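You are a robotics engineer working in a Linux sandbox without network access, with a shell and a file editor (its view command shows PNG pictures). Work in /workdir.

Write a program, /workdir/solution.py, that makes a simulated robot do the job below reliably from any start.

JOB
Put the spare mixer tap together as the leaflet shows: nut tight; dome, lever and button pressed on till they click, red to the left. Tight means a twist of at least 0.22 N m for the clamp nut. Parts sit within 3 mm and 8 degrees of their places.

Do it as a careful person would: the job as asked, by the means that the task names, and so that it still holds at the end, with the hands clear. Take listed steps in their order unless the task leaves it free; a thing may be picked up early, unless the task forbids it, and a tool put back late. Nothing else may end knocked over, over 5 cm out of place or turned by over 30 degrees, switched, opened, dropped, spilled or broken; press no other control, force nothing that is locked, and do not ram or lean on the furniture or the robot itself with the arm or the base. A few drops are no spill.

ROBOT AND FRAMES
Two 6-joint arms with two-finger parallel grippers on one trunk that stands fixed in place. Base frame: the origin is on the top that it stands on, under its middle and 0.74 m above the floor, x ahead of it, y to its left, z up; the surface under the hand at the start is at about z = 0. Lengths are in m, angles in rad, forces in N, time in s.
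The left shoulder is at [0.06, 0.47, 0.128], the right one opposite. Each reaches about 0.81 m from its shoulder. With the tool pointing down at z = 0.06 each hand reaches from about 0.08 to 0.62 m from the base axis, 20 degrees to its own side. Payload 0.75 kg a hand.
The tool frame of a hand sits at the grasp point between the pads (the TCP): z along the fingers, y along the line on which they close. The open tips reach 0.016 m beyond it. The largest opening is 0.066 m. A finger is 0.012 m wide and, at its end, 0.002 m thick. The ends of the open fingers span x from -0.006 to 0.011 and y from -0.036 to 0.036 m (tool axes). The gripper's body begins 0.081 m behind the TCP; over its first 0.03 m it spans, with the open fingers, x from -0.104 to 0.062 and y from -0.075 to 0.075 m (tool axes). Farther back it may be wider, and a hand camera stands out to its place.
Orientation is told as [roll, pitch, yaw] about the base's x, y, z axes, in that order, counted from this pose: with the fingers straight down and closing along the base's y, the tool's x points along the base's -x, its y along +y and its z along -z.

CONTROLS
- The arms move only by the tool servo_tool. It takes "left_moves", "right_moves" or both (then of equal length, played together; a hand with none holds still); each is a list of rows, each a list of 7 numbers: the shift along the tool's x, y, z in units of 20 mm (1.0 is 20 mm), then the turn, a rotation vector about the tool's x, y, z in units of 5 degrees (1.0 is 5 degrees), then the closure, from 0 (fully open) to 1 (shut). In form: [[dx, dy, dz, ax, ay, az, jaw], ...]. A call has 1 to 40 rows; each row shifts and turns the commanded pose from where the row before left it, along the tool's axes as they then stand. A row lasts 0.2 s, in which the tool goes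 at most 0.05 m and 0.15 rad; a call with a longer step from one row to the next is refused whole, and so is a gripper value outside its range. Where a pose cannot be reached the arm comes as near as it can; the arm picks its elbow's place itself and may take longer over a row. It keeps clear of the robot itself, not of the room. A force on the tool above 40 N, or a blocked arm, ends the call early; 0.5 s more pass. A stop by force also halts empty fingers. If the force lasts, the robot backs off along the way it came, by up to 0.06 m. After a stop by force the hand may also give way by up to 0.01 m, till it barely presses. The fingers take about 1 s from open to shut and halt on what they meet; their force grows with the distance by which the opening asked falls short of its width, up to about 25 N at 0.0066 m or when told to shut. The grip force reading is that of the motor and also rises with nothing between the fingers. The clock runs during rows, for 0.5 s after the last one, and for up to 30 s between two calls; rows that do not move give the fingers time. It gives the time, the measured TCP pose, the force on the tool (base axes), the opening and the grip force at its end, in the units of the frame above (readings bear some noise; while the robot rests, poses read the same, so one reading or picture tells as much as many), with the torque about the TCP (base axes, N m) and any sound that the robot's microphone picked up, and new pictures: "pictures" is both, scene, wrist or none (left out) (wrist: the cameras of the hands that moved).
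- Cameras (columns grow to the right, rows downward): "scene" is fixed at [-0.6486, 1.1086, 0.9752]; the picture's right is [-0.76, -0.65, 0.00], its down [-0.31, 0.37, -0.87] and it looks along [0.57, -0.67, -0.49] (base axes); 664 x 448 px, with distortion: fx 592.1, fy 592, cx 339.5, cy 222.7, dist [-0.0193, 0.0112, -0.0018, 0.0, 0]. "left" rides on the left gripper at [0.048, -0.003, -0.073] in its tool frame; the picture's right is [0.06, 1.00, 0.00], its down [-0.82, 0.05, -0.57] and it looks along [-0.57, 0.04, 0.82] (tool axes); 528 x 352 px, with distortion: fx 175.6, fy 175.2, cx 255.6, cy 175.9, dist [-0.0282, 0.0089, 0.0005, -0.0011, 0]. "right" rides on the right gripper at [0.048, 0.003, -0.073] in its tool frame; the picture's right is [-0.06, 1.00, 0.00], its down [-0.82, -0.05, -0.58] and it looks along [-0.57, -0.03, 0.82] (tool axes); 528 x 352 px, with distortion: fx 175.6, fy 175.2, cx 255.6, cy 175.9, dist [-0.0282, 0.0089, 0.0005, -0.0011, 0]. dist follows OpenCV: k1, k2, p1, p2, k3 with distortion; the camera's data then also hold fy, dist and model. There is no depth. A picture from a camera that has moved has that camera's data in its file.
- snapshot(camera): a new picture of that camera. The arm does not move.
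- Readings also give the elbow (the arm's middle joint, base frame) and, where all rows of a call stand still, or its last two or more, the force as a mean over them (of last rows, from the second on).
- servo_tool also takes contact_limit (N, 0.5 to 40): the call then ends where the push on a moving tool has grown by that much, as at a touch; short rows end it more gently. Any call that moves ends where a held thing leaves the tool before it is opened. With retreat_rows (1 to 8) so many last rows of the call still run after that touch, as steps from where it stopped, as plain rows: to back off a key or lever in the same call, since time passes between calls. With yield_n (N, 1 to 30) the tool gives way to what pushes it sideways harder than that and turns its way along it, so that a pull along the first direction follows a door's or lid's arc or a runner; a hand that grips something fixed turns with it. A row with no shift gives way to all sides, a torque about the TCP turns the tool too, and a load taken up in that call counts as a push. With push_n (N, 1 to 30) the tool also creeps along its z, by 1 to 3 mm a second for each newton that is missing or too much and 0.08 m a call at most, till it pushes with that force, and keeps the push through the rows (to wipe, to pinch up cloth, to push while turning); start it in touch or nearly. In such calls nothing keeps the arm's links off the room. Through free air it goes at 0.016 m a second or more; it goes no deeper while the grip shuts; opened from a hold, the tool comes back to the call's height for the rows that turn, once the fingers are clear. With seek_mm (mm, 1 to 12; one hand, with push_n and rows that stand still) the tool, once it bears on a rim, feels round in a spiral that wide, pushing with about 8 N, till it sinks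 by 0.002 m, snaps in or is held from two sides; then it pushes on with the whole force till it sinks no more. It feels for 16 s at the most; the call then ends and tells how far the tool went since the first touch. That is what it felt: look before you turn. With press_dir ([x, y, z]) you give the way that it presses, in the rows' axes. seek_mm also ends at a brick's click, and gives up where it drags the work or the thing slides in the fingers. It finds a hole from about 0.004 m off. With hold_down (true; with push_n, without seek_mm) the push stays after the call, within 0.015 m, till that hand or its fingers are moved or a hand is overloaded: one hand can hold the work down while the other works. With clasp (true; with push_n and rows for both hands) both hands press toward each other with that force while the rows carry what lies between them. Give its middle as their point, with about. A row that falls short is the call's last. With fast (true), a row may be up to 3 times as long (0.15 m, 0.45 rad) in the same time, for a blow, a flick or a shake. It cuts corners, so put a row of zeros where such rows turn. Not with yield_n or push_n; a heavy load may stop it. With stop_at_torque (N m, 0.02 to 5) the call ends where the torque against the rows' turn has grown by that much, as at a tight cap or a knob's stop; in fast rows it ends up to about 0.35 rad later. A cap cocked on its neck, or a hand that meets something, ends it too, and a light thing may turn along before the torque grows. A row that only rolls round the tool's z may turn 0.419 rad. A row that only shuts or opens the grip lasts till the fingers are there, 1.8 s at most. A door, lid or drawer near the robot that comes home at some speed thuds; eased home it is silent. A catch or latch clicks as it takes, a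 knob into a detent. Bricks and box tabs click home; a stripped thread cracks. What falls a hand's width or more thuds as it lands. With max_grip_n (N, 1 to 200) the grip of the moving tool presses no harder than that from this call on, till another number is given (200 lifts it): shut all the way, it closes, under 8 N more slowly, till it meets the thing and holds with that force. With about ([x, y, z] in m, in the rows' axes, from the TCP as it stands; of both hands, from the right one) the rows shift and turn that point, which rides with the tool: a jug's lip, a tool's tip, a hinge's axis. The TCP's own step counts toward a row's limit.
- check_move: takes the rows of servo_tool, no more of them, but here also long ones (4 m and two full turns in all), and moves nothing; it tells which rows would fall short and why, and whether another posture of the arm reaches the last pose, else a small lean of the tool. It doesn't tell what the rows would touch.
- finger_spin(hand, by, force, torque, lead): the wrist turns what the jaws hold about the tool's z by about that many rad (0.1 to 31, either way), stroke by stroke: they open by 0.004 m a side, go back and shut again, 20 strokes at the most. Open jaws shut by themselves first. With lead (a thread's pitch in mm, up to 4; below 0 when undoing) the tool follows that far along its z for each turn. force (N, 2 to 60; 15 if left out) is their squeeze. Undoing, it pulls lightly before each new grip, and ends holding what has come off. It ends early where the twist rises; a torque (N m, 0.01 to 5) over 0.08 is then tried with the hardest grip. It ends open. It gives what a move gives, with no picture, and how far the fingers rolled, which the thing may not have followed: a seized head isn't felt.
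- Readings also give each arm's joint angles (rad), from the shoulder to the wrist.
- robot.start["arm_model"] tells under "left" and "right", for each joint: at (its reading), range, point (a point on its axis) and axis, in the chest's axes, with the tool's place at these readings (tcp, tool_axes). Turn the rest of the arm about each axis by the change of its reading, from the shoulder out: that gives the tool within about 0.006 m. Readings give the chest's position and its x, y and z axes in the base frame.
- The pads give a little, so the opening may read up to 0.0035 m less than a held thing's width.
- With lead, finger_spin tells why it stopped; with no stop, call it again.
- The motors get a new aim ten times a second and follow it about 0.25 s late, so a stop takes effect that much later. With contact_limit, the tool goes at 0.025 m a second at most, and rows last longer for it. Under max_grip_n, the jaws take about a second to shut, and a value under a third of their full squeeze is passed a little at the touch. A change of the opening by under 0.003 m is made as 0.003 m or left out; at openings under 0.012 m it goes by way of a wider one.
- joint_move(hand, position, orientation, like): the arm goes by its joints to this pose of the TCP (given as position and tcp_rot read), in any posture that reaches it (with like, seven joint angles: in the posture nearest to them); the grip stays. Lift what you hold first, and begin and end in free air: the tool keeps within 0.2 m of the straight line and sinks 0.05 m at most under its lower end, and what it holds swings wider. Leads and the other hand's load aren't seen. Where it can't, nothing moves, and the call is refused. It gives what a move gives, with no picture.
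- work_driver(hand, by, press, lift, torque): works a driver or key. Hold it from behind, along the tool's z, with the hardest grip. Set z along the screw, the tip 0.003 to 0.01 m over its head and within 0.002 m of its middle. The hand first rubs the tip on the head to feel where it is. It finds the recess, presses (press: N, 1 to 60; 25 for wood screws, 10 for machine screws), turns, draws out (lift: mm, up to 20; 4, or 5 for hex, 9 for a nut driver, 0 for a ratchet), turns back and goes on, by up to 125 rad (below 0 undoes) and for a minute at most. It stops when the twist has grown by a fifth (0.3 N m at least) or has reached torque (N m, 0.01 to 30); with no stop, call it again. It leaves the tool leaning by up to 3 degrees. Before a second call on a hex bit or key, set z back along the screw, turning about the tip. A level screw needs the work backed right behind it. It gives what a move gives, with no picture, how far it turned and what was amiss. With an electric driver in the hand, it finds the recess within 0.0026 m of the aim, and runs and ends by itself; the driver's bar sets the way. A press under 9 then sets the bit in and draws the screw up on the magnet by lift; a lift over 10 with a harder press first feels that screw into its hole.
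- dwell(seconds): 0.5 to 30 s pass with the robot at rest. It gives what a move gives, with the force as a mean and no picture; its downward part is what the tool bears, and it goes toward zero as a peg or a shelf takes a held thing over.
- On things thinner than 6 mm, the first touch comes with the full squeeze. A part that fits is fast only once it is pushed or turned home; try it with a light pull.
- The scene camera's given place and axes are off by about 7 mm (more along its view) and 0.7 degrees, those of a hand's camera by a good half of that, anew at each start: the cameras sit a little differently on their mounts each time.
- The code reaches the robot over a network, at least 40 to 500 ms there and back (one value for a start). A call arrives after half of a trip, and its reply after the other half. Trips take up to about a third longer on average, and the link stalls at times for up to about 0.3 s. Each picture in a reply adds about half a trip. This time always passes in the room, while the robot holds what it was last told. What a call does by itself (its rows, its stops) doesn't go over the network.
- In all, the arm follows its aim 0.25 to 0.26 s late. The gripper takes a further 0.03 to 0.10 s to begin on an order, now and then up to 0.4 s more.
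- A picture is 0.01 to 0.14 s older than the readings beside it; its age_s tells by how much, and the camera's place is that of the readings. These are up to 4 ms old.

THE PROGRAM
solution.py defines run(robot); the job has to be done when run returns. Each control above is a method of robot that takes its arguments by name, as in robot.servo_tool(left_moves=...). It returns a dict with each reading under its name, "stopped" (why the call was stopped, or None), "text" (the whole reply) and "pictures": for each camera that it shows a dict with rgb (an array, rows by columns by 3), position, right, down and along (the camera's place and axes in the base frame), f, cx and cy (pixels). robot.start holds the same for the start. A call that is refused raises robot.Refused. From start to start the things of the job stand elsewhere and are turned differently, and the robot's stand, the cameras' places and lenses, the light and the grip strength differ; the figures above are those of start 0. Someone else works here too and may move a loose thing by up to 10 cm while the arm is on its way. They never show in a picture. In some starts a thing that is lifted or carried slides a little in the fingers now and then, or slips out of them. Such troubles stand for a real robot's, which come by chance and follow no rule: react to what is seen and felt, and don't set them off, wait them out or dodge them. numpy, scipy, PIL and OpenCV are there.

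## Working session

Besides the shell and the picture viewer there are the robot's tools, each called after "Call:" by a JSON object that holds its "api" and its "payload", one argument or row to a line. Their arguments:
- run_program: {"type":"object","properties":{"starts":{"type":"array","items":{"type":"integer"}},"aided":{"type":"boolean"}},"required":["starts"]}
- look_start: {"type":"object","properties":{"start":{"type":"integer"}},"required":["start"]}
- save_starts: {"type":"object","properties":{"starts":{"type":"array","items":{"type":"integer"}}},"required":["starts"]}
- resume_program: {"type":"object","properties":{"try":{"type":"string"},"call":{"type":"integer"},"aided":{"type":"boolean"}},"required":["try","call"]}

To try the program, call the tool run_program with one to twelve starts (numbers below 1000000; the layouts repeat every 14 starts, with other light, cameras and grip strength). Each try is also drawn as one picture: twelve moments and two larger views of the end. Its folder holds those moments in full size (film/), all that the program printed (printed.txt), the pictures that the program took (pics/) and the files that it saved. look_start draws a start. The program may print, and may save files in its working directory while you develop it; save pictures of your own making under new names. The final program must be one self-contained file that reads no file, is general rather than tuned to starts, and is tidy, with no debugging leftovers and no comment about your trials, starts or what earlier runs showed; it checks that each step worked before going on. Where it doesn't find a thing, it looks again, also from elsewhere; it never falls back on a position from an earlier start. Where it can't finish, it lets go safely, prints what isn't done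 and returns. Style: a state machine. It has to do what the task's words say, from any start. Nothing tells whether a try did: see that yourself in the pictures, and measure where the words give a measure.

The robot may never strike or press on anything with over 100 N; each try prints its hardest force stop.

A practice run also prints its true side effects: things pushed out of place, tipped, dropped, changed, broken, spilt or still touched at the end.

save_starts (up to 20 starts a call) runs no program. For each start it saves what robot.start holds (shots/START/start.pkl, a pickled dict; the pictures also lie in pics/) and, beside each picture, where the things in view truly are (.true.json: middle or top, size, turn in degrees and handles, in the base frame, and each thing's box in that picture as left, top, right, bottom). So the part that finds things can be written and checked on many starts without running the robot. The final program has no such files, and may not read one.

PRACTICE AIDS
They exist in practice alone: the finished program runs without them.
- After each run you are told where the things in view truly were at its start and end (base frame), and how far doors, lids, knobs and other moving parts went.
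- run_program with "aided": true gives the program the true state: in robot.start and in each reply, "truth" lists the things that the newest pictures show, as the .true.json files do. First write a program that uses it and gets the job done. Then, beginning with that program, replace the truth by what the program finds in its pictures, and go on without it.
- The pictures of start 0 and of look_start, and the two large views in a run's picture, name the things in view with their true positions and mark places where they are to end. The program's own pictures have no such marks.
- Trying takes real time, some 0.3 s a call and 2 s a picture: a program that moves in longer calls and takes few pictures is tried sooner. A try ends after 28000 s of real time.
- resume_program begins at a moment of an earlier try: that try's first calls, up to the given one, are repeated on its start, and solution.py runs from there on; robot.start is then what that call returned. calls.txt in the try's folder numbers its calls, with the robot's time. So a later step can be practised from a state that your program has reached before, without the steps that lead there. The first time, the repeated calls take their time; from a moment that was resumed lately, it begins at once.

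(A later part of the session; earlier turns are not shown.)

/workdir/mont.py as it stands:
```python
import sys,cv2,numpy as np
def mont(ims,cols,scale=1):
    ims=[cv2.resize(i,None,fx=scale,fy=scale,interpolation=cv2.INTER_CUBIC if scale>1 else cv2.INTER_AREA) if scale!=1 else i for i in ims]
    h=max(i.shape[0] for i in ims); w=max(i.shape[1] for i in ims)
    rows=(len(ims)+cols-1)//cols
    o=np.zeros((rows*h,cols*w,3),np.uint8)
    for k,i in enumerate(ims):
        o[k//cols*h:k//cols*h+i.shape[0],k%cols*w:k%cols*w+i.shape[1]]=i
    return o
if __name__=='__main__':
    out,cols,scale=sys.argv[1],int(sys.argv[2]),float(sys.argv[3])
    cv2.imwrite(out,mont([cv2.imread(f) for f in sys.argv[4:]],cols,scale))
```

```bash
cd /workdir && cat dev.py x3.py y.py
```

```text
# ---- dev harness
import pickle,time,os,traceback
np.set_printoptions(precision=2,suppress=True,linewidth=220)
SH={'tap body':BODY,'base seal':SEAL,'chrome plinth':PLINTH,'bearing ring':RING,'swivel spout':SPOUT,'tap cartridge':CARTRIDGE,'clamp nut':NUT,'chrome dome':DOME,'tap lever':LEVER,'index button':BUTTON,'green tray':TRAY,'yellow tray':TRAY}
OFF={'swivel spout':62.5,'tap lever':32.5,'tap cartridge':1.5}
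def truth_pose(t):
    return pose((t['centre'][0]*1e3,t['centre'][1]*1e3,t['foot_top_z'][0]*1e3))@turned(np.radians(t['yaw']))@pose((0,OFF.get(t['name'],0),0))
def extra(r): return [l for l in r['text'].split('\n') if not l.startswith(('time_s','left_','right_','chest','stops so far'))and 'joints allow' not in l and l.strip()]
class Log:
    def __init__(s,robot):
        s._r=robot; s.start=robot.start; s.Refused=robot.Refused; s.log=[('start',{},s.pack(robot.start),None)]; s.note=None; s.last=robot.start
    def pack(s,r):
        r=dict(r); r['pictures']={c:{**p,'rgb':cv2.imencode('.png',p['rgb'])[1]} for c,p in (r.get('pictures') or {}).items() if c!='scene'}; return r
    def __getattr__(s,n):
        f=getattr(s._r,n)
        def g(**k):
            r=f(**k); s.log.append((n,k,s.pack(r),s.note)); s.last=r
            if extra(r): print('   >>',len(s.log)-1,n,extra(r))
            return r
        return g
    def save(s): pickle.dump(s.log,open('log.pkl','wb'))
def load_log(run):
    L=pickle.load(open(run+'/log.pkl','rb'))
    for e in L:
        for p in (e[2].get('pictures') or {}).values():
            if p['rgb'].ndim<3: p['rgb']=cv2.imdecode(p['rgb'],1)
    return L
def draw(shot,things,k=2):
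    im=cv2.resize(shot.rgb[...,::-1],None,fx=k,fy=k,interpolation=cv2.INTER_CUBIC)
    for t in things:
        if t.known:
            for u in Outline(t,shot,things).spots: cv2.circle(im,(int((u[0]+.5)*k*16),int((u[1]+.5)*k*16)),6*k,(255,0,255),-1,cv2.LINE_AA,4)
    return im
def truth_things(B,truth,sig=.4):
    order=['green tray','yellow tray','tap body']; things=[]
    for t in sorted(truth,key=lambda t:order.index(t['name']) if t['name'] in order else 9):
        if t['name'] in SH and 'yaw' in t:
            th=Thing(B,t['name'],SH[t['name']]); th.put(truth_pose(t),doubt(sig if t['name'] not in OFF else 1,.1,.001,.006)); things.append(th)
    return things
DEG=np.array([1,1,1,57.3,57.3,57.3])
# ---- experiments
@dataclass
class Spec:
    name:str; side:str; seat:float; grip_z:float; depth:float; width:float; force:float; height:float
SPECS=[Spec('base seal','left',30,2,4.5,55,4,4),Spec('chrome plinth','right',34,6,3,55,12,10),Spec('bearing ring','left',44,2.5,4.5,52.6,10,5),
 Spec('swivel spout','left',49,22,16,53,200,40),Spec('bearing ring','left',89,2.5,4.5,52.6,10,5),Spec('tap cartridge','right',70,44,5,24,200,64),
 Spec('clamp nut','right',94,10,4,48,200,16),Spec('chrome dome','right',100,8,5,56,200,22),Spec('tap lever','right',122,10,7,43,200,28),Spec('index button','left',145,6,3,24,200,11)]
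PARK={'left':pose((230,300,230),tool_axes(-.6,0)),'right':pose((230,-300,230),tool_axes(.6,0))}
class X:
    def __init__(s,robot):
        s.r=robot; s.B=Belief(); s.H={k:Hand(robot,k,s.B) for k in ('left','right')}; s.things=truth_things(s.B,robot.start['truth'],.5); s.body=s.get('tap body'); s.n=0
        for k,h in s.H.items():
            shot=Shot(h,robot.start['pictures'][k]); calibrate(shot); s.look(h,shot=shot)
        s.done=[]
    def get(s,name): return [t for t in s.things if t.name==name and t not in getattr(s,'done',[])][0]
    def p(s,*a): print(len(s.r.log)-1,f"t={s.r.last['time_s']:.0f}",*a)
    def look(s,h,*first,shot=None):
        shot=shot or h.shot(); out={}; c=h.camera()
        for t in s.things:
            d=np.linalg.norm(t.pose()[:3,3]-c[:3,3])
            if t in first or d<(450 if t.name.split()[-1] in('tray','body') else 200):
                q=track(t,shot,s.things)
                if q is not None: out[t.name.split()[-1]]=round(float(q),2)
        s.p('look',h.side[0],out,'cam moved',difference(h.camera(),c)*DEG)
        cv2.imwrite(f'o_{len(s.r.log)-1:03d}.jpg',draw(shot,s.things))
    def truth(s,t):
        c=[u for u in s.r.last.get('truth',[]) if u['name']==t.name]
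        if c:
            u=min(c,key=lambda u:np.linalg.norm(np.array(u['centre'])*1e3-t.pose()[:3,3])); s.p('   truth',t.name,u['centre'],u['foot_top_z'],u.get('yaw'),u.get('tilt'),'est',t.pose()[:3,3],np.degrees([yaw_of(t.pose()),tilt_of(t.pose())]))
    def lean(s,h,z):
        c=s.body.pose()[:3,3]
        for lean in np.radians([5,10,15,20,25,30]):
            q=h.posture(pose((c[0],c[1],z),tool_axes(h.outward(c),lean)))
            if q is not None and q[2]>.65: return lean
        return lean
    def grasp(s,t,sp,axes): return pose(t.pose()[:3,3]+UP*sp.grip_z-axes@[3,0,16.5-sp.depth],axes)
    def settle(s,h,goal,tol=.6,n=4):
        for i in range(n):
            e=difference(goal(),h.pose()); s.p('  settle',e*DEG,'lead %.1f'%h.lead())
            if np.abs(e[:3]).max()<tol: break
            h.shift(e[:3]*[.8,.8,1],e[3:]*(np.linalg.norm(e[3:])>.01))
    def pick(s,sp,yaw=None,lean=None):
        h=s.H[sp.side]; t=s.get(sp.name)
        lean=s.lean(h,max(BODY_TOP,sp.seat+15)+sp.grip_z+30) if lean is None else lean; yaw=h.outward(t.pose()[:3,3]) if yaw is None else yaw; axes=tool_axes(yaw,lean); s.p('pick',sp.name,np.degrees([yaw,lean]))
        g=lambda:s.grasp(t,sp,axes); over=sp.height-sp.grip_z+sp.depth
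        h.jaw=0.; h.move(raised(g(),over+100)); s.look(h,t); h.move(raised(g(),over+40)); s.look(h,t); s.p('err',difference(raised(g(),over+40),h.pose())*DEG)
        h.move(raised(g(),over+8),pace=10); s.look(h,t); s.p('err',difference(raised(g(),over+8),h.pose())*DEG)
        h.shift(difference(g(),h.pose())[:3],pace=6); s.settle(h,g); s.look(h,t); s.settle(h,g,.8)
        h.grip(0,sp.force); s.p('grip',h.opening,s.r.last[h.side+'_gripper_force'])
        t.hand_over(h,doubt(1.2,.6,.02,.03)); s.look(h,t); s.p('in hand',t.local()[:3,3])
        h.move(raised(h.pose(),40),pace=10); t.loosen(doubt(.3,.3,.03,.01)); s.look(h,t); s.p('in hand',t.local()[:3,3],'tilt',np.degrees(tilt_of(t.pose())),h.opening); s.truth(t)
        return h,t
    def goal(s,h,t,z,yaw):
        b=s.body.pose(); return pose(placed(b,UP*z),rotation(UP*yaw))@inverse(t.local())
    def carry(s,h,t,z,yaw=None):
        if yaw is None: yaw=yaw_of(t.pose())+wrap(h.outward(s.body.pose()[:3,3])-np.arctan2(-h.pose()[0,1],h.pose()[1,1]))
        g=s.goal(h,t,z+28,yaw); up=h.pose(); up[2,3]=g[2,3]
        h.move(up,g); s.look(h,t,s.body); s.error(t); s.truth(t)
        h.move(s.goal(h,t,z+12,yaw),pace=8); s.look(h,t,s.body); s.error(t)
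        return yaw
    def error(s,t):
        e=inverse(s.body.pose())@t.pose(); J=(t.jacobian()-s.body.jacobian()); J=np.linalg.solve(twist_map(t.pose()),J); sd=np.sqrt(np.diag(J@s.B.cov@J.T))*DEG
        s.p('  on body',e[:3,3],'tilt',np.degrees(e[:2,2]),'yaw %.1f'%np.degrees(yaw_of(e)),'sd',sd,'lead %.1f'%t.parent.lead() if isinstance(t.parent,Hand) else '', s.r.last[t.parent.side+'_force'] if isinstance(t.parent,Hand) else '')
    def step(s,h,t,z,yaw,gain=.8,pace=3,turn=True,**k):
        e=difference(s.goal(h,t,z,yaw)@t.local(),t.pose())
        ok=h.shift(e[:3]*[gain,gain,1],e[3:]*(turn and np.linalg.norm(e[3:])>.01),about=t.pose()[:3,3],pace=pace,**k); s.error(t); return ok
    def release(s,h,t,sp,out=150):
        t.hand_over(s.body,doubt(.5,1,.01,.02)); h.grip(min(66,sp.width+14)); b=s.body.pose()
        t.put(pose(UP*sp.seat)@turned(yaw_of(t.local())),doubt(.5,3,.02,.02),s.body); s.done.append(t)
        g=h.pose(); g[2,3]=out; h.move(g,pace=10); s.look(h,t); s.truth(t); s.truth(s.body)
def run(robot):
    robot=Log(robot)
    try: run2(robot)
    finally: robot.save()
def run2(robot):
    s=X(robot); s.H['right'].move(PARK['right']); h=s.H['left']; rng=np.random.default_rng(0); c=s.body.pose()[:3,3]
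    R=tool_axes(h.outward(c),np.radians(10))
    def test(name,row,n=1,reps=10,pre=15,wig=None,**k):
        h.move(pose(c+UP*175,R)); h.move(pose(c+UP*160,R),pace=8); out=[]; row=np.array(row,float)
        h.call('servo_tool',left_moves=[[*map(float,row*pre/3),0.]]*3); h.command=h.command@nudge(row*pre*[20,20,20,.08727,.08727,.08727]); r0=h.reading; q0=h.joints
        for i in range(reps):
            r=h.call('servo_tool',left_moves=[[*map(float,row/n),0.]]*n+([[0,0,0,0,0,w,0] for w in wig] if wig else []),**k); h.command=h.command@nudge(row*[20,20,20,.08727,.08727,.08727]) if 'now the measured' not in r['text'] else h.command
            e=inverse(r0)@h.reading; out.append(np.r_[e[:3,3],rotation_vector(e[:3,:3])*1e3,(h.joints-q0)*1e3])
        out=np.array(out).T; print(name,'t',r['time_s'])
        for nm,v in zip('x y z rx ry rz q0 q1 q2 q3 q4 q5'.split(),out):
            if np.ptp(v)>(.35 if len(nm)==1 else 2.5): print(' %2s'%nm,' '.join('%.1f'%x for x in v))
    test('y 0.3 wiggle',[0,.015,0,0,0,0],reps=20,wig=(.6,-.6))
    test('z 0.3 wiggle',[0,0,.015,0,0,0],reps=20,wig=(.6,-.6))
    test('z 0.3',[0,0,.015,0,0,0],reps=20)
    test('y 1',[0,.05,0,0,0,0],reps=20,pre=6)
    test('y 2',[0,-.1,0,0,0,0],reps=14,pre=3)
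```

View /workdir/start0/pics/000_scene.png

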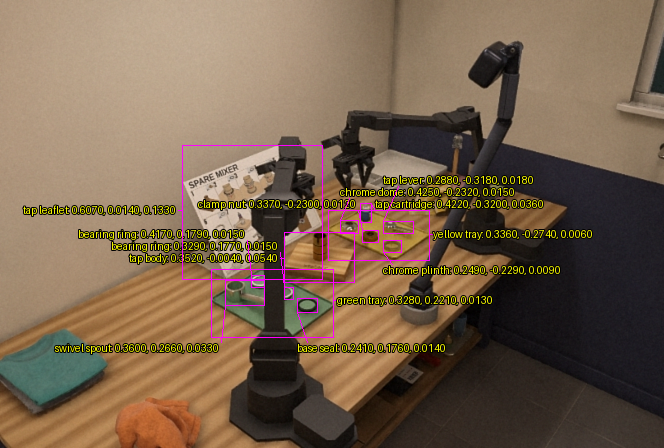

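```bash
cd /workdir && ls runs runs/013* runs/013*/pics | head -120; ls v; cat runs/013*/printed.txt | cut -c1-260 | head -130
```

```text
runs:
002_start0
003_start0
004_start0
005_start1
007_start0
008_start0
009_start0
010_start0
011_start0
012_start0
013_start0
014_start0
015_start0
016_start0
017_start0
018_start0

runs/013_start0:
calls.txt
film
film.png
log.pkl
o_000.jpg
o_003.jpg
o_005.jpg
o_007.jpg
o_013.jpg
o_019.jpg
o_021.jpg
o_023.jpg
o_025.jpg
o_027.jpg
o_029.jpg
o_031.jpg
o_034.jpg
o_039.jpg
o_042.jpg
o_045.jpg
o_047.jpg
o_049.jpg
o_055.jpg
o_058.jpg
o_060.jpg
o_062.jpg
o_064.jpg
o_066.jpg
o_068.jpg
o_070.jpg
o_073.jpg
o_078.jpg
o_081.jpg
o_084.jpg
o_086.jpg
o_088.jpg
o_094.jpg
o_099.jpg
o_101.jpg
o_103.jpg
o_105.jpg
o_107.jpg
o_109.jpg
o_111.jpg
o_114.jpg
o_119.jpg
o_122.jpg
pics
printed.txt
solution.py

runs/013_start0/pics:
000_left.json
000_left.png
000_right.json
000_right.png
000_scene.json
000_scene.png
004_left.json
004_left.png
006_left.json
006_left.png
009_left.json
009_left.png
016_left.json
016_left.png
023_left.json
023_left.png
025_left.json
025_left.png
028_left.json
028_left.png
030_left.json
030_left.png
032_left.json
032_left.png
035_left.json
035_left.png
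037_left.json
037_left.png
040_left.json
040_left.png
047_left.json
047_left.png
051_left.json
051_left.png
055_right.json
055_right.png
057_right.json
057_right.png
060_right.json
060_right.png
067_right.json
067_right.png
071_right.json
071_right.png
073_right.json
073_right.png
076_right.json
076_right.png
078_right.json
a.png
b.png
c.png
t_0.png
t_0l.png
t_0r.png
t_10.png
t_101.png
t_101l.png
t_103.png
t_105.png
t_105r.png
t_107.png
t_109r.png
t_111.png
t_113.png
t_113r.png
t_115.png
t_117.png
t_117r.png
t_119.png
t_11l.png
t_12.png
t_121.png
t_121r.png
t_125.png
t_125r.png
t_127.png
t_129.png
t_129r.png
t_131.png
t_133.png
t_133r.png
t_135.png
t_137r.png
t_139.png
t_14.png
t_141.png
t_141r.png
t_143.png
t_145.png
t_145r.png
t_147.png
t_149.png
t_149r.png
t_153r.png
t_157.png
t_157r.png
t_15l.png
t_161r.png
t_164.png
t_166r.png
t_169r.png
t_171.png
t_172r.png
t_175r.png
t_178r.png
t_18.png
t_181r.png
t_185r.png
t_188r.png
t_191r.png
t_194r.png
t_197r.png
t_19l.png
t_20.png
t_200r.png
t_203r.png
t_206r.png
t_22.png
t_23l.png
t_24.png
t_26.png
t_27l.png
t_28.png
t_31l.png
t_32.png
t_34.png
t_35l.png
t_36.png
t_38.png
t_39l.png
t_3l.png
t_4.png
t_40.png
t_42.png
t_43l.png
t_46.png
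t_47l.png
t_48.png
t_50.png
t_51l.png
t_52.png
t_54.png
t_55l.png
t_56.png
t_59l.png
t_6.png
t_64.png
t_64l.png
t_67l.png
t_70l.png
t_71.png
t_73l.png
t_76l.png
t_78.png
t_79l.png
t_7l.png
t_8.png
t_83.png
t_83l.png
t_85.png
t_86l.png
t_87.png
t_89.png
t_89l.png
t_91.png
t_92l.png
t_93.png
t_95l.png
t_97.png
t_98l.png
t_99.png
views.pkl
0 t=0 look l {'tray': 0.93, 'body': 0.83} cam moved [ 2.65  8.01  1.35  0.68  0.89 -0.2 ]
0 t=0 look r {'tray': 0.97, 'body': 0.85} cam moved [ 2.73 -3.97  7.44  0.82  3.1  -1.12]
1 t=3 pick base seal [-58.36   5.  ]
3 t=7 look l {'tray': 1.0, 'body': 0.82, 'seal': 0.77} cam moved [ 3.35 -1.39 -1.    0.27  0.28 -0.36]
5 t=10 look l {'tray': 1.0, 'body': 0.79, 'seal': 0.79, 'ring': 1.0} cam moved [ 0.66 -0.44  1.1   0.13  0.03 -0.07]
5 t=10 err [-0.93  0.38 -3.17 -0.14  0.32  0.11]
7 t=13 look l {'tray': 1.0, 'body': 0.83, 'seal': 0.79} cam moved [-0.11 -0.2   0.49  0.23  0.26  0.02]
7 t=13 err [-0.21 -0.82 -1.56 -0.32 -0.09  0.19]
8 t=14   settle [-2.83  3.59 -7.01  0.54  0.32  0.2 ] lead 8.5
9 t=15   settle [-0.98  0.81  0.01  0.41  0.2  -0.43] lead 8.4
10 t=16   settle [ 0.7  -0.5   1.64 -0.4   0.09  0.04] lead 6.7
11 t=17   settle [ 1.6  -0.69  2.04 -0.45  0.07  0.04] lead 4.7
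13 t=19 look l {'tray': 0.96, 'body': 0.77, 'seal': 0.76} cam moved [ 0.32 -0.11  0.39  0.13  0.04 -0.  ]
13 t=19   settle [ 2.16 -2.53  1.5  -1.1  -0.3   0.04] lead 2.8
14 t=20   settle [-0.15 -0.14  1.37 -0.36  0.03  0.05] lead 1.4
15 t=20   settle [-0.41 -0.02  1.28 -0.26 -0.12  0.19] lead 0.2
16 t=21   settle [-0.2  -0.42  1.27 -0.35 -0.18  0.19] lead -1.1
18 t=24 grip 53.8 5.2
19 t=25 look l {'tray': 0.95, 'body': 0.86, 'seal': 0.74} cam moved [-0.11 -0.02  0.14  0.02  0.02 -0.04]
19 t=25 in hand [ 0.49  0.02 13.71]
   >> 20 servo_tool ['stopped in row 5 (left hand): the held thing left the tool; the commanded pose is now the measured one']
21 t=28 look l {'tray': 0.95, 'body': 0.84, 'seal': 0.08, 'ring': 1.0} cam moved [ 0.37  0.17 -0.04  0.01  0.05  0.05]
21 t=28 in hand [ 0.48  0.02 13.72] tilt 0.31145143126782404 20.2
21 t=28    truth base seal [0.241, 0.176, 0.014] [0.012, 0.016] -87.0 0 est [242.01 175.    45.91] [-89.03   0.31]
23 t=33 look l {'tray': 0.97, 'body': 0.77, 'seal': 0.08} cam moved [-0.81 -2.05 -2.32  0.3   0.37 -0.01]
23 t=33   on body [  1.83   2.61 130.51] tilt [-0.1   0.62] yaw 64.6 sd [0.4  0.37 0.53 1.77 1.79 1.85] lead -2.5 [2.0, -3.8, -0.2]
23 t=33    truth base seal [0.241, 0.176, 0.014] [0.012, 0.016] -87.0 0 est [351.93  -7.19 130.53] [-88.62   0.56]
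25 t=36 look l {'tray': 0.97, 'body': 0.82, 'seal': 0.08} cam moved [-0.34  0.1  -0.08  0.02  0.01  0.03]
25 t=36   on body [  0.76   1.14 116.08] tilt [-0.08  0.46] yaw 64.7 sd [0.38 0.35 0.51 1.77 1.78 1.85] lead -3.8 [1.7, -4.5, -0.3]
26 t=37   on body [  0.59   1.22 113.49] tilt [-0.08  0.52] yaw 64.7 sd [0.4  0.37 0.52 1.77 1.78 1.85] lead -4.3 [11.5, -20.5, 5.4]
27 t=38 look l {'tray': 0.97, 'body': 0.81, 'seal': 0.05} cam moved [-0.17  0.09 -0.06  0.   -0.    0.01]
27 t=38   on body [  0.62   1.   113.32] tilt [-0.08  0.53] yaw 64.7 sd [0.38 0.35 0.49 1.77 1.78 1.85] lead -4.4 [10.9, -19.4, 5.2]
28 t=38   on body [ -0.28  -0.76 107.85] tilt [-0.17  0.92] yaw 64.7 sd [0.41 0.38 0.51 1.77 1.78 1.85] lead -8.7 [13.2, -23.9, 4.9]
29 t=39 look l {'tray': 1.0, 'body': 0.75, 'seal': 0.32} cam moved [ 0.05 -0.04 -0.23 -0.   -0.01  0.02]
29 t=39   on body [ -0.42  -0.87 107.44] tilt [-0.17  1.03] yaw 64.7 sd [0.38 0.35 0.49 1.77 1.78 1.85] lead -8.9 [13.2, -22.3, 4.8]
30 t=40   on body [ -0.41  -1.11 107.58] tilt [-0.06  0.52] yaw 64.7 sd [0.41 0.39 0.52 1.77 1.78 1.85] lead -12.4 [15.3, -25.7, 3.8]
31 t=41 look l {'tray': 1.0, 'body': 0.79, 'seal': 0.29} cam moved [ 0.01  0.09 -0.1  -0.02  0.01 -0.01]
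31 t=41   on body [ -0.43  -1.14 107.59] tilt [-0.09  0.51] yaw 64.7 sd [0.38 0.35 0.49 1.77 1.78 1.85] lead -12.3 [14.4, -24.8, 3.1]
32 t=42   on body [ -0.44  -1.34 107.38] tilt [-0.08  0.4 ] yaw 64.7 sd [0.39 0.36 0.5  1.77 1.78 1.85] lead -10.9 [-1.7, 1.9, -6.6]
33 t=44   on body [ -0.64   1.63 107.72] tilt [-0.  -0.4] yaw 64.7 sd [0.41 0.38 0.52 1.77 1.78 1.85] lead -3.0 [10.8, -18.5, 4.6]
34 t=44 look l {'tray': 0.97, 'body': 0.75, 'seal': 0.16} cam moved [-0.05 -0.11  0.08  0.01 -0.   -0.  ]
34 t=44   on body [ -0.53   1.59 107.69] tilt [ 0.   -0.39] yaw 64.7 sd [0.37 0.35 0.49 1.77 1.78 1.85] lead -3.1 [11.2, -16.3, 4.9]
35 t=47   on body [-0.47  1.72 85.2 ] tilt [ 0.03 -0.57] yaw 64.8 sd [0.48 0.46 0.57 1.77 1.79 1.85] lead -2.9 [13.3, -21.5, 7.4]
36 t=48   on body [-0.58  4.25 83.27] tilt [ 0.24 -2.17] yaw 64.7 sd [0.54 0.52 0.61 1.78 1.79 1.85] lead 10.5 [12.9, -21.1, 12.5]
37 t=51   on body [-0.7   5.69 83.15] tilt [ 0.43 -4.75] yaw 64.7 sd [0.62 0.59 0.67 1.78 1.79 1.85] lead 38.8 [6.3, -10.5, 29.7]
   >> 38 servo_tool ['stopped in row 6 (left hand): the force on the tool passed its limit at 41 N (the readings are from after the stop); the commanded pose is now the measured one']
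38 t=53   on body [-0.7   6.14 83.58] tilt [ 0.42 -5.67] yaw 64.8 sd [0.65 0.62 0.69 1.78 1.79 1.85] lead 7.1 [0.8, -3.5, 0.1]
39 t=54 look l {'tray': 0.94, 'body': 0.83, 'seal': 0.14} cam moved [-0.13  0.03 -0.19 -0.03  0.02 -0.04]
39 t=54   on body [-0.44  6.06 83.39] tilt [ 0.38 -5.68] yaw 64.8 sd [0.37 0.34 0.49 1.77 1.78 1.85] lead 7.1 [-1.1, -0.7, 0.8]
39 t=54    truth base seal [0.241, 0.176, 0.014] [0.012, 0.016] -87.0 0 est [355.36  -9.21  83.47] [-88.48   5.81]
42 t=63 look l {'tray': 0.96, 'body': 0.29, 'seal': 0.06} cam moved [ 0.    0.11  0.1  -0.02 -0.08 -0.01]
42 t=63    truth base seal [0.241, 0.176, 0.014] [0.012, 0.016] -87.0 0 est [352.27  -4.08  30.07] [-88.48   0.11]
42 t=63    truth tap body [0.357, -0.006, 0.054] [0.0, 0.108] -154.0 0 est [352.28  -4.14   0.07] [-153.28    0.11]
43 t=67 pick chrome plinth [51.89  5.  ]
45 t=70 look r {'tray': 0.98, 'body': 0.57, 'plinth': 0.95} cam moved [-0.2   2.1  -0.12 -0.46 -0.35  0.55]
47 t=73 look r {'tray': 1.0, 'body': 0.83, 'plinth': 0.59, 'nut': 1.0, 'lever': 0.69} cam moved [-0.99 -2.51  0.66  0.14  0.18 -0.22]
47 t=73 err [ 0.26  2.08 -0.62 -0.13 -0.26  0.55]
49 t=76 look r {'tray': 1.0, 'body': 0.85, 'plinth': 0.57, 'nut': 1.0, 'lever': 0.65} cam moved [ 0.68 -0.81 -0.07  0.08  0.14  0.09]
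49 t=76 err [-0.04  1.49  1.19  0.01 -0.45  0.26]
50 t=77   settle [-2.15 -2.83 -5.83 -0.67  0.25  0.24] lead 4.8
51 t=78   settle [-0.52 -1.19 -0.41 -0.51  0.25  0.06] lead 5.2
52 t=79   settle [-0.63 -1.18 -0.21 -0.51  0.25  0.06] lead 5.4
53 t=80   settle [-0.64 -1.17 -0.2  -0.6   0.32  0.06] lead 5.6
55 t=82 look r {'tray': 0.74, 'body': 0.86, 'plinth': 0.56, 'lever': 0.77} cam moved [ 0.74  0.97 -0.34  0.12  0.06  0.03]
55 t=82   settle [-0.4  -0.9   0.15 -0.09  0.06 -0.3 ] lead 5.7
56 t=82   settle [-0.4  -0.78  0.16 -0.05  0.1  -0.29] lead 5.5
57 t=84 grip 54.699999999999996 12.2
58 t=85 look r {'tray': 0.21, 'body': 0.83, 'plinth': 0.86, 'lever': 0.3} cam moved [-0.01 -0.07 -0.09  0.02  0.01  0.06]
58 t=85 in hand [ 5.52 -0.26 18.58]
60 t=88 look r {'tray': 0.5, 'body': 0.84, 'plinth': 0.8, 'lever': 0.54} cam moved [ 0.72 -0.28  1.   -0.16  0.    0.18]
60 t=88 in hand [ 5.81 -0.16 18.1 ] tilt 1.097103226834815 54.699999999999996
60 t=88    truth chrome plinth [0.25, -0.232, 0.046] [0.041, 0.052] -92.0 0 est [ 249.62 -231.42   42.9 ] [-90.95   1.1 ]
62 t=94 look r {'tray': 0.84, 'body': 0.37, 'plinth': 0.16} cam moved [-0.83  1.43 -1.94 -0.12  0.3  -0.1 ]
62 t=94   on body [ -1.77  -1.41 133.  ] tilt [-0.23  0.04] yaw 67.4 sd [0.74 1.01 0.83 0.48 0.51 1.85] lead -0.3 [5.2, 8.4, 1.6]
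62 t=94    truth chrome plinth [0.351, -0.005, 0.138] [0.132, 0.144] -91.0 1 est [353.64  -1.99 133.15] [-85.89   0.35]
64 t=96 look r {'tray': 0.83, 'body': 0.39, 'seal': 0.19, 'plinth': 0.2} cam moved [-0.25 -0.1  -0.29  0.05  0.05 -0.04]
64 t=96   on body [ -0.82  -1.07 117.33] tilt [-0.18  0.02] yaw 67.6 sd [0.65 0.95 0.74 0.48 0.51 1.85] lead -2.4 [-1.2, -2.9, -3.5]
65 t=98   on body [ -0.81  -0.85 114.83] tilt [-0.18  0.02] yaw 67.6 sd [0.66 0.95 0.74 0.48 0.51 1.85] lead -1.6 [7.5, 15.0, 4.8]
66 t=98 look r {'tray': 0.82, 'body': 0.39, 'seal': 0.26, 'plinth': 0.24} cam moved [-0.07 -0.17 -0.23  0.06  0.04 -0.06]
66 t=98   on body [ -0.49  -0.89 113.82] tilt [-0.19  0.09] yaw 67.5 sd [0.59 0.91 0.68 0.47 0.51 1.85] lead -2.4 [7.7, 13.6, 3.6]
67 t=100   on body [ -0.02  -0.53 111.04] tilt [-0.34  0.  ] yaw 67.5 sd [0.6  0.91 0.68 0.47 0.51 1.85] lead -3.4 [8.5, 15.0, 3.6]
68 t=100 look r {'tray': 0.84, 'body': 0.44, 'seal': 0.22, 'plinth': 0.23} cam moved [ 0.04 -0.08 -0.12  0.02  0.04 -0.06]
68 t=100   on body [  0.04  -0.36 110.81] tilt [-0.36  0.04] yaw 67.4 sd [0.56 0.87 0.64 0.47 0.5  1.85] lead -3.5 [8.4, 15.0, 2.6]
69 t=101   on body [ -0.17   0.25 107.9 ] tilt [-0.26 -0.09] yaw 67.9 sd [0.57 0.88 0.65 0.47 0.51 1.85] lead -6.6 [12.0, 21.9, 6.1]
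70 t=102 look r {'tray': 0.84, 'body': 0.23, 'seal': 0.14, 'plinth': 0.17} cam moved [ 0.15 -0.26 -0.25  0.08  0.07 -0.04]
70 t=102   on body [ -0.03   0.45 107.68] tilt [-0.28  0.01] yaw 67.9 sd [0.51 0.81 0.61 0.46 0.5  1.85] lead -6.6 [11.9, 20.4, 4.1]
71 t=103   on body [ -0.27   0.44 107.77] tilt [-0.23  0.04] yaw 67.9 sd [0.52 0.81 0.61 0.46 0.5  1.85] lead -4.9 [8.8, 16.1, 2.7]
72 t=104   on body [ -1.06   0.14 106.74] tilt [0.76 0.63] yaw 67.9 sd [0.56 0.83 0.64 0.46 0.51 1.85] lead 2.0 [10.2, 17.9, 9.0]
73 t=105 look r {'tray': 0.88, 'body': 0.2, 'seal': 0.22, 'plinth': 0.26} cam moved [-0.25 -0.11 -0.18  0.03  0.01 -0.04]
73 t=105   on body [ -0.84   0.1  106.58] tilt [0.82 0.69] yaw 67.9 sd [0.52 0.78 0.6  0.45 0.5  1.85] lead 2.0 [9.5, 18.1, 7.5]
74 t=108   on body [-1.32 -0.12 94.56] tilt [1.88 1.17] yaw 67.9 sd [0.59 0.82 0.65 0.46 0.51 1.85] lead 11.6 [4.9, 9.6, 6.7]
75 t=110   on body [-2.98  0.64 77.43] tilt [2.7 1.2] yaw 68.3 sd [0.65 0.86 0.69 0.46 0.51 1.85] lead 19.1 [4.9, 7.9, 11.0]
76 t=113   on body [-3.78  1.25 59.39] tilt [3.   1.45] yaw 68.0 sd [0.7  0.9  0.72 0.47 0.51 1.85] lead 23.5 [2.6, 4.5, 12.1]
77 t=115   on body [-4.83  3.49 39.25] tilt [3.02 1.22] yaw 68.0 sd [0.74 0.93 0.75 0.47 0.52 1.86] lead 23.7 [2.2, 0.8, 16.0]
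78 t=115 look r {'tray': 0.88, 'body': 0.4, 'seal': 0.12, 'plinth': 0.2} cam moved [0.02 0.02 0.08 0.03 0.02 0.  ]
78 t=115   on body [-5.07  3.35 38.12] tilt [3.21 1.38] yaw 68.0 sd [0.68 0.82 0.66 0.46 0.51 1.85] lead 22.5 [5.4, 5.2, 15.3]
78 t=115    truth chrome plinth [0.354, -0.007, 0.106] [0.086, 0.126] -90.0 27 est [358.67  -4.99  38.27] [-85.25   3.35]
81 t=121 look r {'tray': 0.89, 'body': 0.26, 'seal': 0.12, 'plinth': 0.28} cam moved [-0.27 -0.14 -0.3   0.06  0.1  -0.2 ]
81 t=121    truth chrome plinth [0.353, -0.007, 0.106] [0.087, 0.126] -89.0 29 est [352.65  -4.29  34.15] [-85.25   0.15]
81 t=121    truth tap body [0.357, -0.006, 0.054] [0.0, 0.108] -154.0 0 est [352.61  -4.37   0.15] [-153.26    0.15]
82 t=126 pick bearing ring [-47.46   5.  ]
84 t=129 look l {'tray': 1.0, 'body': 0.52, 'ring': 1.0} cam moved [ 0.83 -1.32 -0.95  0.23  0.05 -0.4 ]
86 t=132 look l {'tray': 0.97, 'body': 0.53, 'ring': 1.0, 'spout': 0.79} cam moved [ 0.06  0.22  0.68  0.13  0.03 -0.03]
86 t=132 err [ 0.12  1.09 -4.42  0.19  0.06 -0.19]
88 t=135 look l {'tray': 1.0, 'body': 0.55, 'ring': 1.0, 'spout': 0.55} cam moved [-0.13  0.51  0.51  0.03  0.07 -0.07]
88 t=135 err [ 0.57  0.53 -2.19  0.24  0.05 -0.15]
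89 t=136   settle [-2.72  3.63 -8.22  1.04  0.81 -0.16] lead 10.1
90 t=138   settle [-0.15  0.64  0.64  0.19  0.13  0.46] lead 9.4
91 t=138   settle [-0.14  0.24  1.04  0.2   0.13  0.46] lead 8.3
92 t=140   settle [ 0.07 -0.36  1.34  0.15  0.09  0.46] lead 6.9
94 t=141 look l {'tray': 0.94, 'body': 0.47, 'ring': 1.0, 'spout': 0.57} cam moved [ 0.18  0.13  0.1  -0.01  0.01 -0.05]
94 t=141   settle [ 0.65 -1.14  1.48 -0.17 -0.24  0.5 ] lead 5.3
95 t=142   settle [ 1.46 -2.44  1.55 -0.35 -0.54 -0.41] lead 3.7
96 t=143   settle [ 1.25 -2.35  1.46 -0.38 -0.42 -0.02] lead 2.1
97 t=144   settle [-0.57 -0.56 -0.5  -0.13 -0.18 -0.08] lead 2.8
98 t=146 grip 52.2 9.4
99 t=146 look l {'tray': 1.0, 'body': 0.46, 'ring': 1.0, 'spout': 0.41} cam moved [-0.02 -0.13  0.05 -0.01  0.01  0.04]
99 t=146 in hand [ 3.79  0.06 15.16]
101 t=150 look l {'tray': 1.0, 'body': 0.38, 'ring': 1.0, 'spout': 0.74} cam moved [ 0.29 -0.35 -0.18 -0.06  0.12 -0.  ]
101 t=150 in hand [ 3.85 -0.02 14.96] tilt 0.4732572263639246 52.2
101 t=150    truth bearing ring [0.33, 0.176, 0.055] [0.052, 0.057] -89.0 0 est [329.85 176.13  51.98] [-88.97   0.47]
103 t=155 look l {'tray': 0.96, 'body': 0.22, 'seal': 0.05, 'plinth': 0.32, 'ring': 0.72} cam moved [ 0.52 -0.07  0.12  0.03 -0.21  0.24]
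103 t=155   on body [ -1.81   1.45 139.81] tilt [ 0.42 -0.3 ] yaw 54.2 sd [0.65 0.75 0.72 0.33 0.35 1.85] lead 3.6 [10.2, -16.9, 6.1]
103 t=155    truth bearing ring [0.354, -0.005, 0.141] [0.138, 0.144] -100.0 1 est [355.54  -4.5  139.98] [-99.18   0.51]
105 t=158 look l {'tray': 1.0, 'body': 0.21, 'seal': 0.11, 'plinth': 0.3, 'ring': 0.3} cam moved [-0.02  0.02  0.24 -0.    0.    0.05]
105 t=158   on body [ -1.61   0.8  124.11] tilt [ 0.45 -0.3 ] yaw 53.7 sd [0.58 0.7  0.67 0.33 0.34 1.85] lead 4.0 [-8.4, 15.1, -7.0]
106 t=159   on body [ -2.77   2.18 117.98] tilt [ 0.65 -0.57] yaw 53.7 sd [0.59 0.72 0.68 0.33 0.34 1.85] lead 8.0 [11.7, -17.8, 10.1]
107 t=160 look l {'tray': 1.0, 'body': 0.21, 'seal': 0.17, 'plinth': 0.35, 'ring': 0.29} cam moved [ 0.07  0.14 -0.1   0.03  0.02  0.03]
107 t=160   on body [ -2.87   2.16 117.83] tilt [ 0.66 -0.66] yaw 53.6 sd [0.53 0.68 0.63 0.32 0.34 1.85] lead 8.0 [11.8, -17.0, 9.6]
108 t=162   on body [ -1.9    1.23 114.06] tilt [ 0.17 -0.42] yaw 53.7 sd [0.54 0.68 0.64 0.33 0.34 1.85] lead 10.1 [10.3, -14.9, 9.1]
```

```bash
cd /workdir && python3 mont.py v/a.png 3 0.5 runs/013_start0/o_007.jpg runs/013_start0/o_019.jpg runs/013_start0/o_021.jpg runs/013_start0/o_055.jpg runs/013_start0/o_062.jpg runs/013_start0/o_066.jpg runs/013_start0/o_099.jpg runs/013_start0/o_103.jpg runs/013_start0/o_025.jpg; ls pics | head; cat crop.py
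```

```text
import sys,cv2,numpy as np
from mont import mont
# usage: out cols scale file:x0,y0,w,h ...
out,cols,scale=sys.argv[1],int(sys.argv[2]),float(sys.argv[3]); ims=[]
for a in sys.argv[4:]:
    f,b=a.split(':'); x,y,w,h=map(int,b.split(',')); ims.append(cv2.imread(f)[y:y+h,x:x+w])
cv2.imwrite(out,mont(ims,cols,scale))
```

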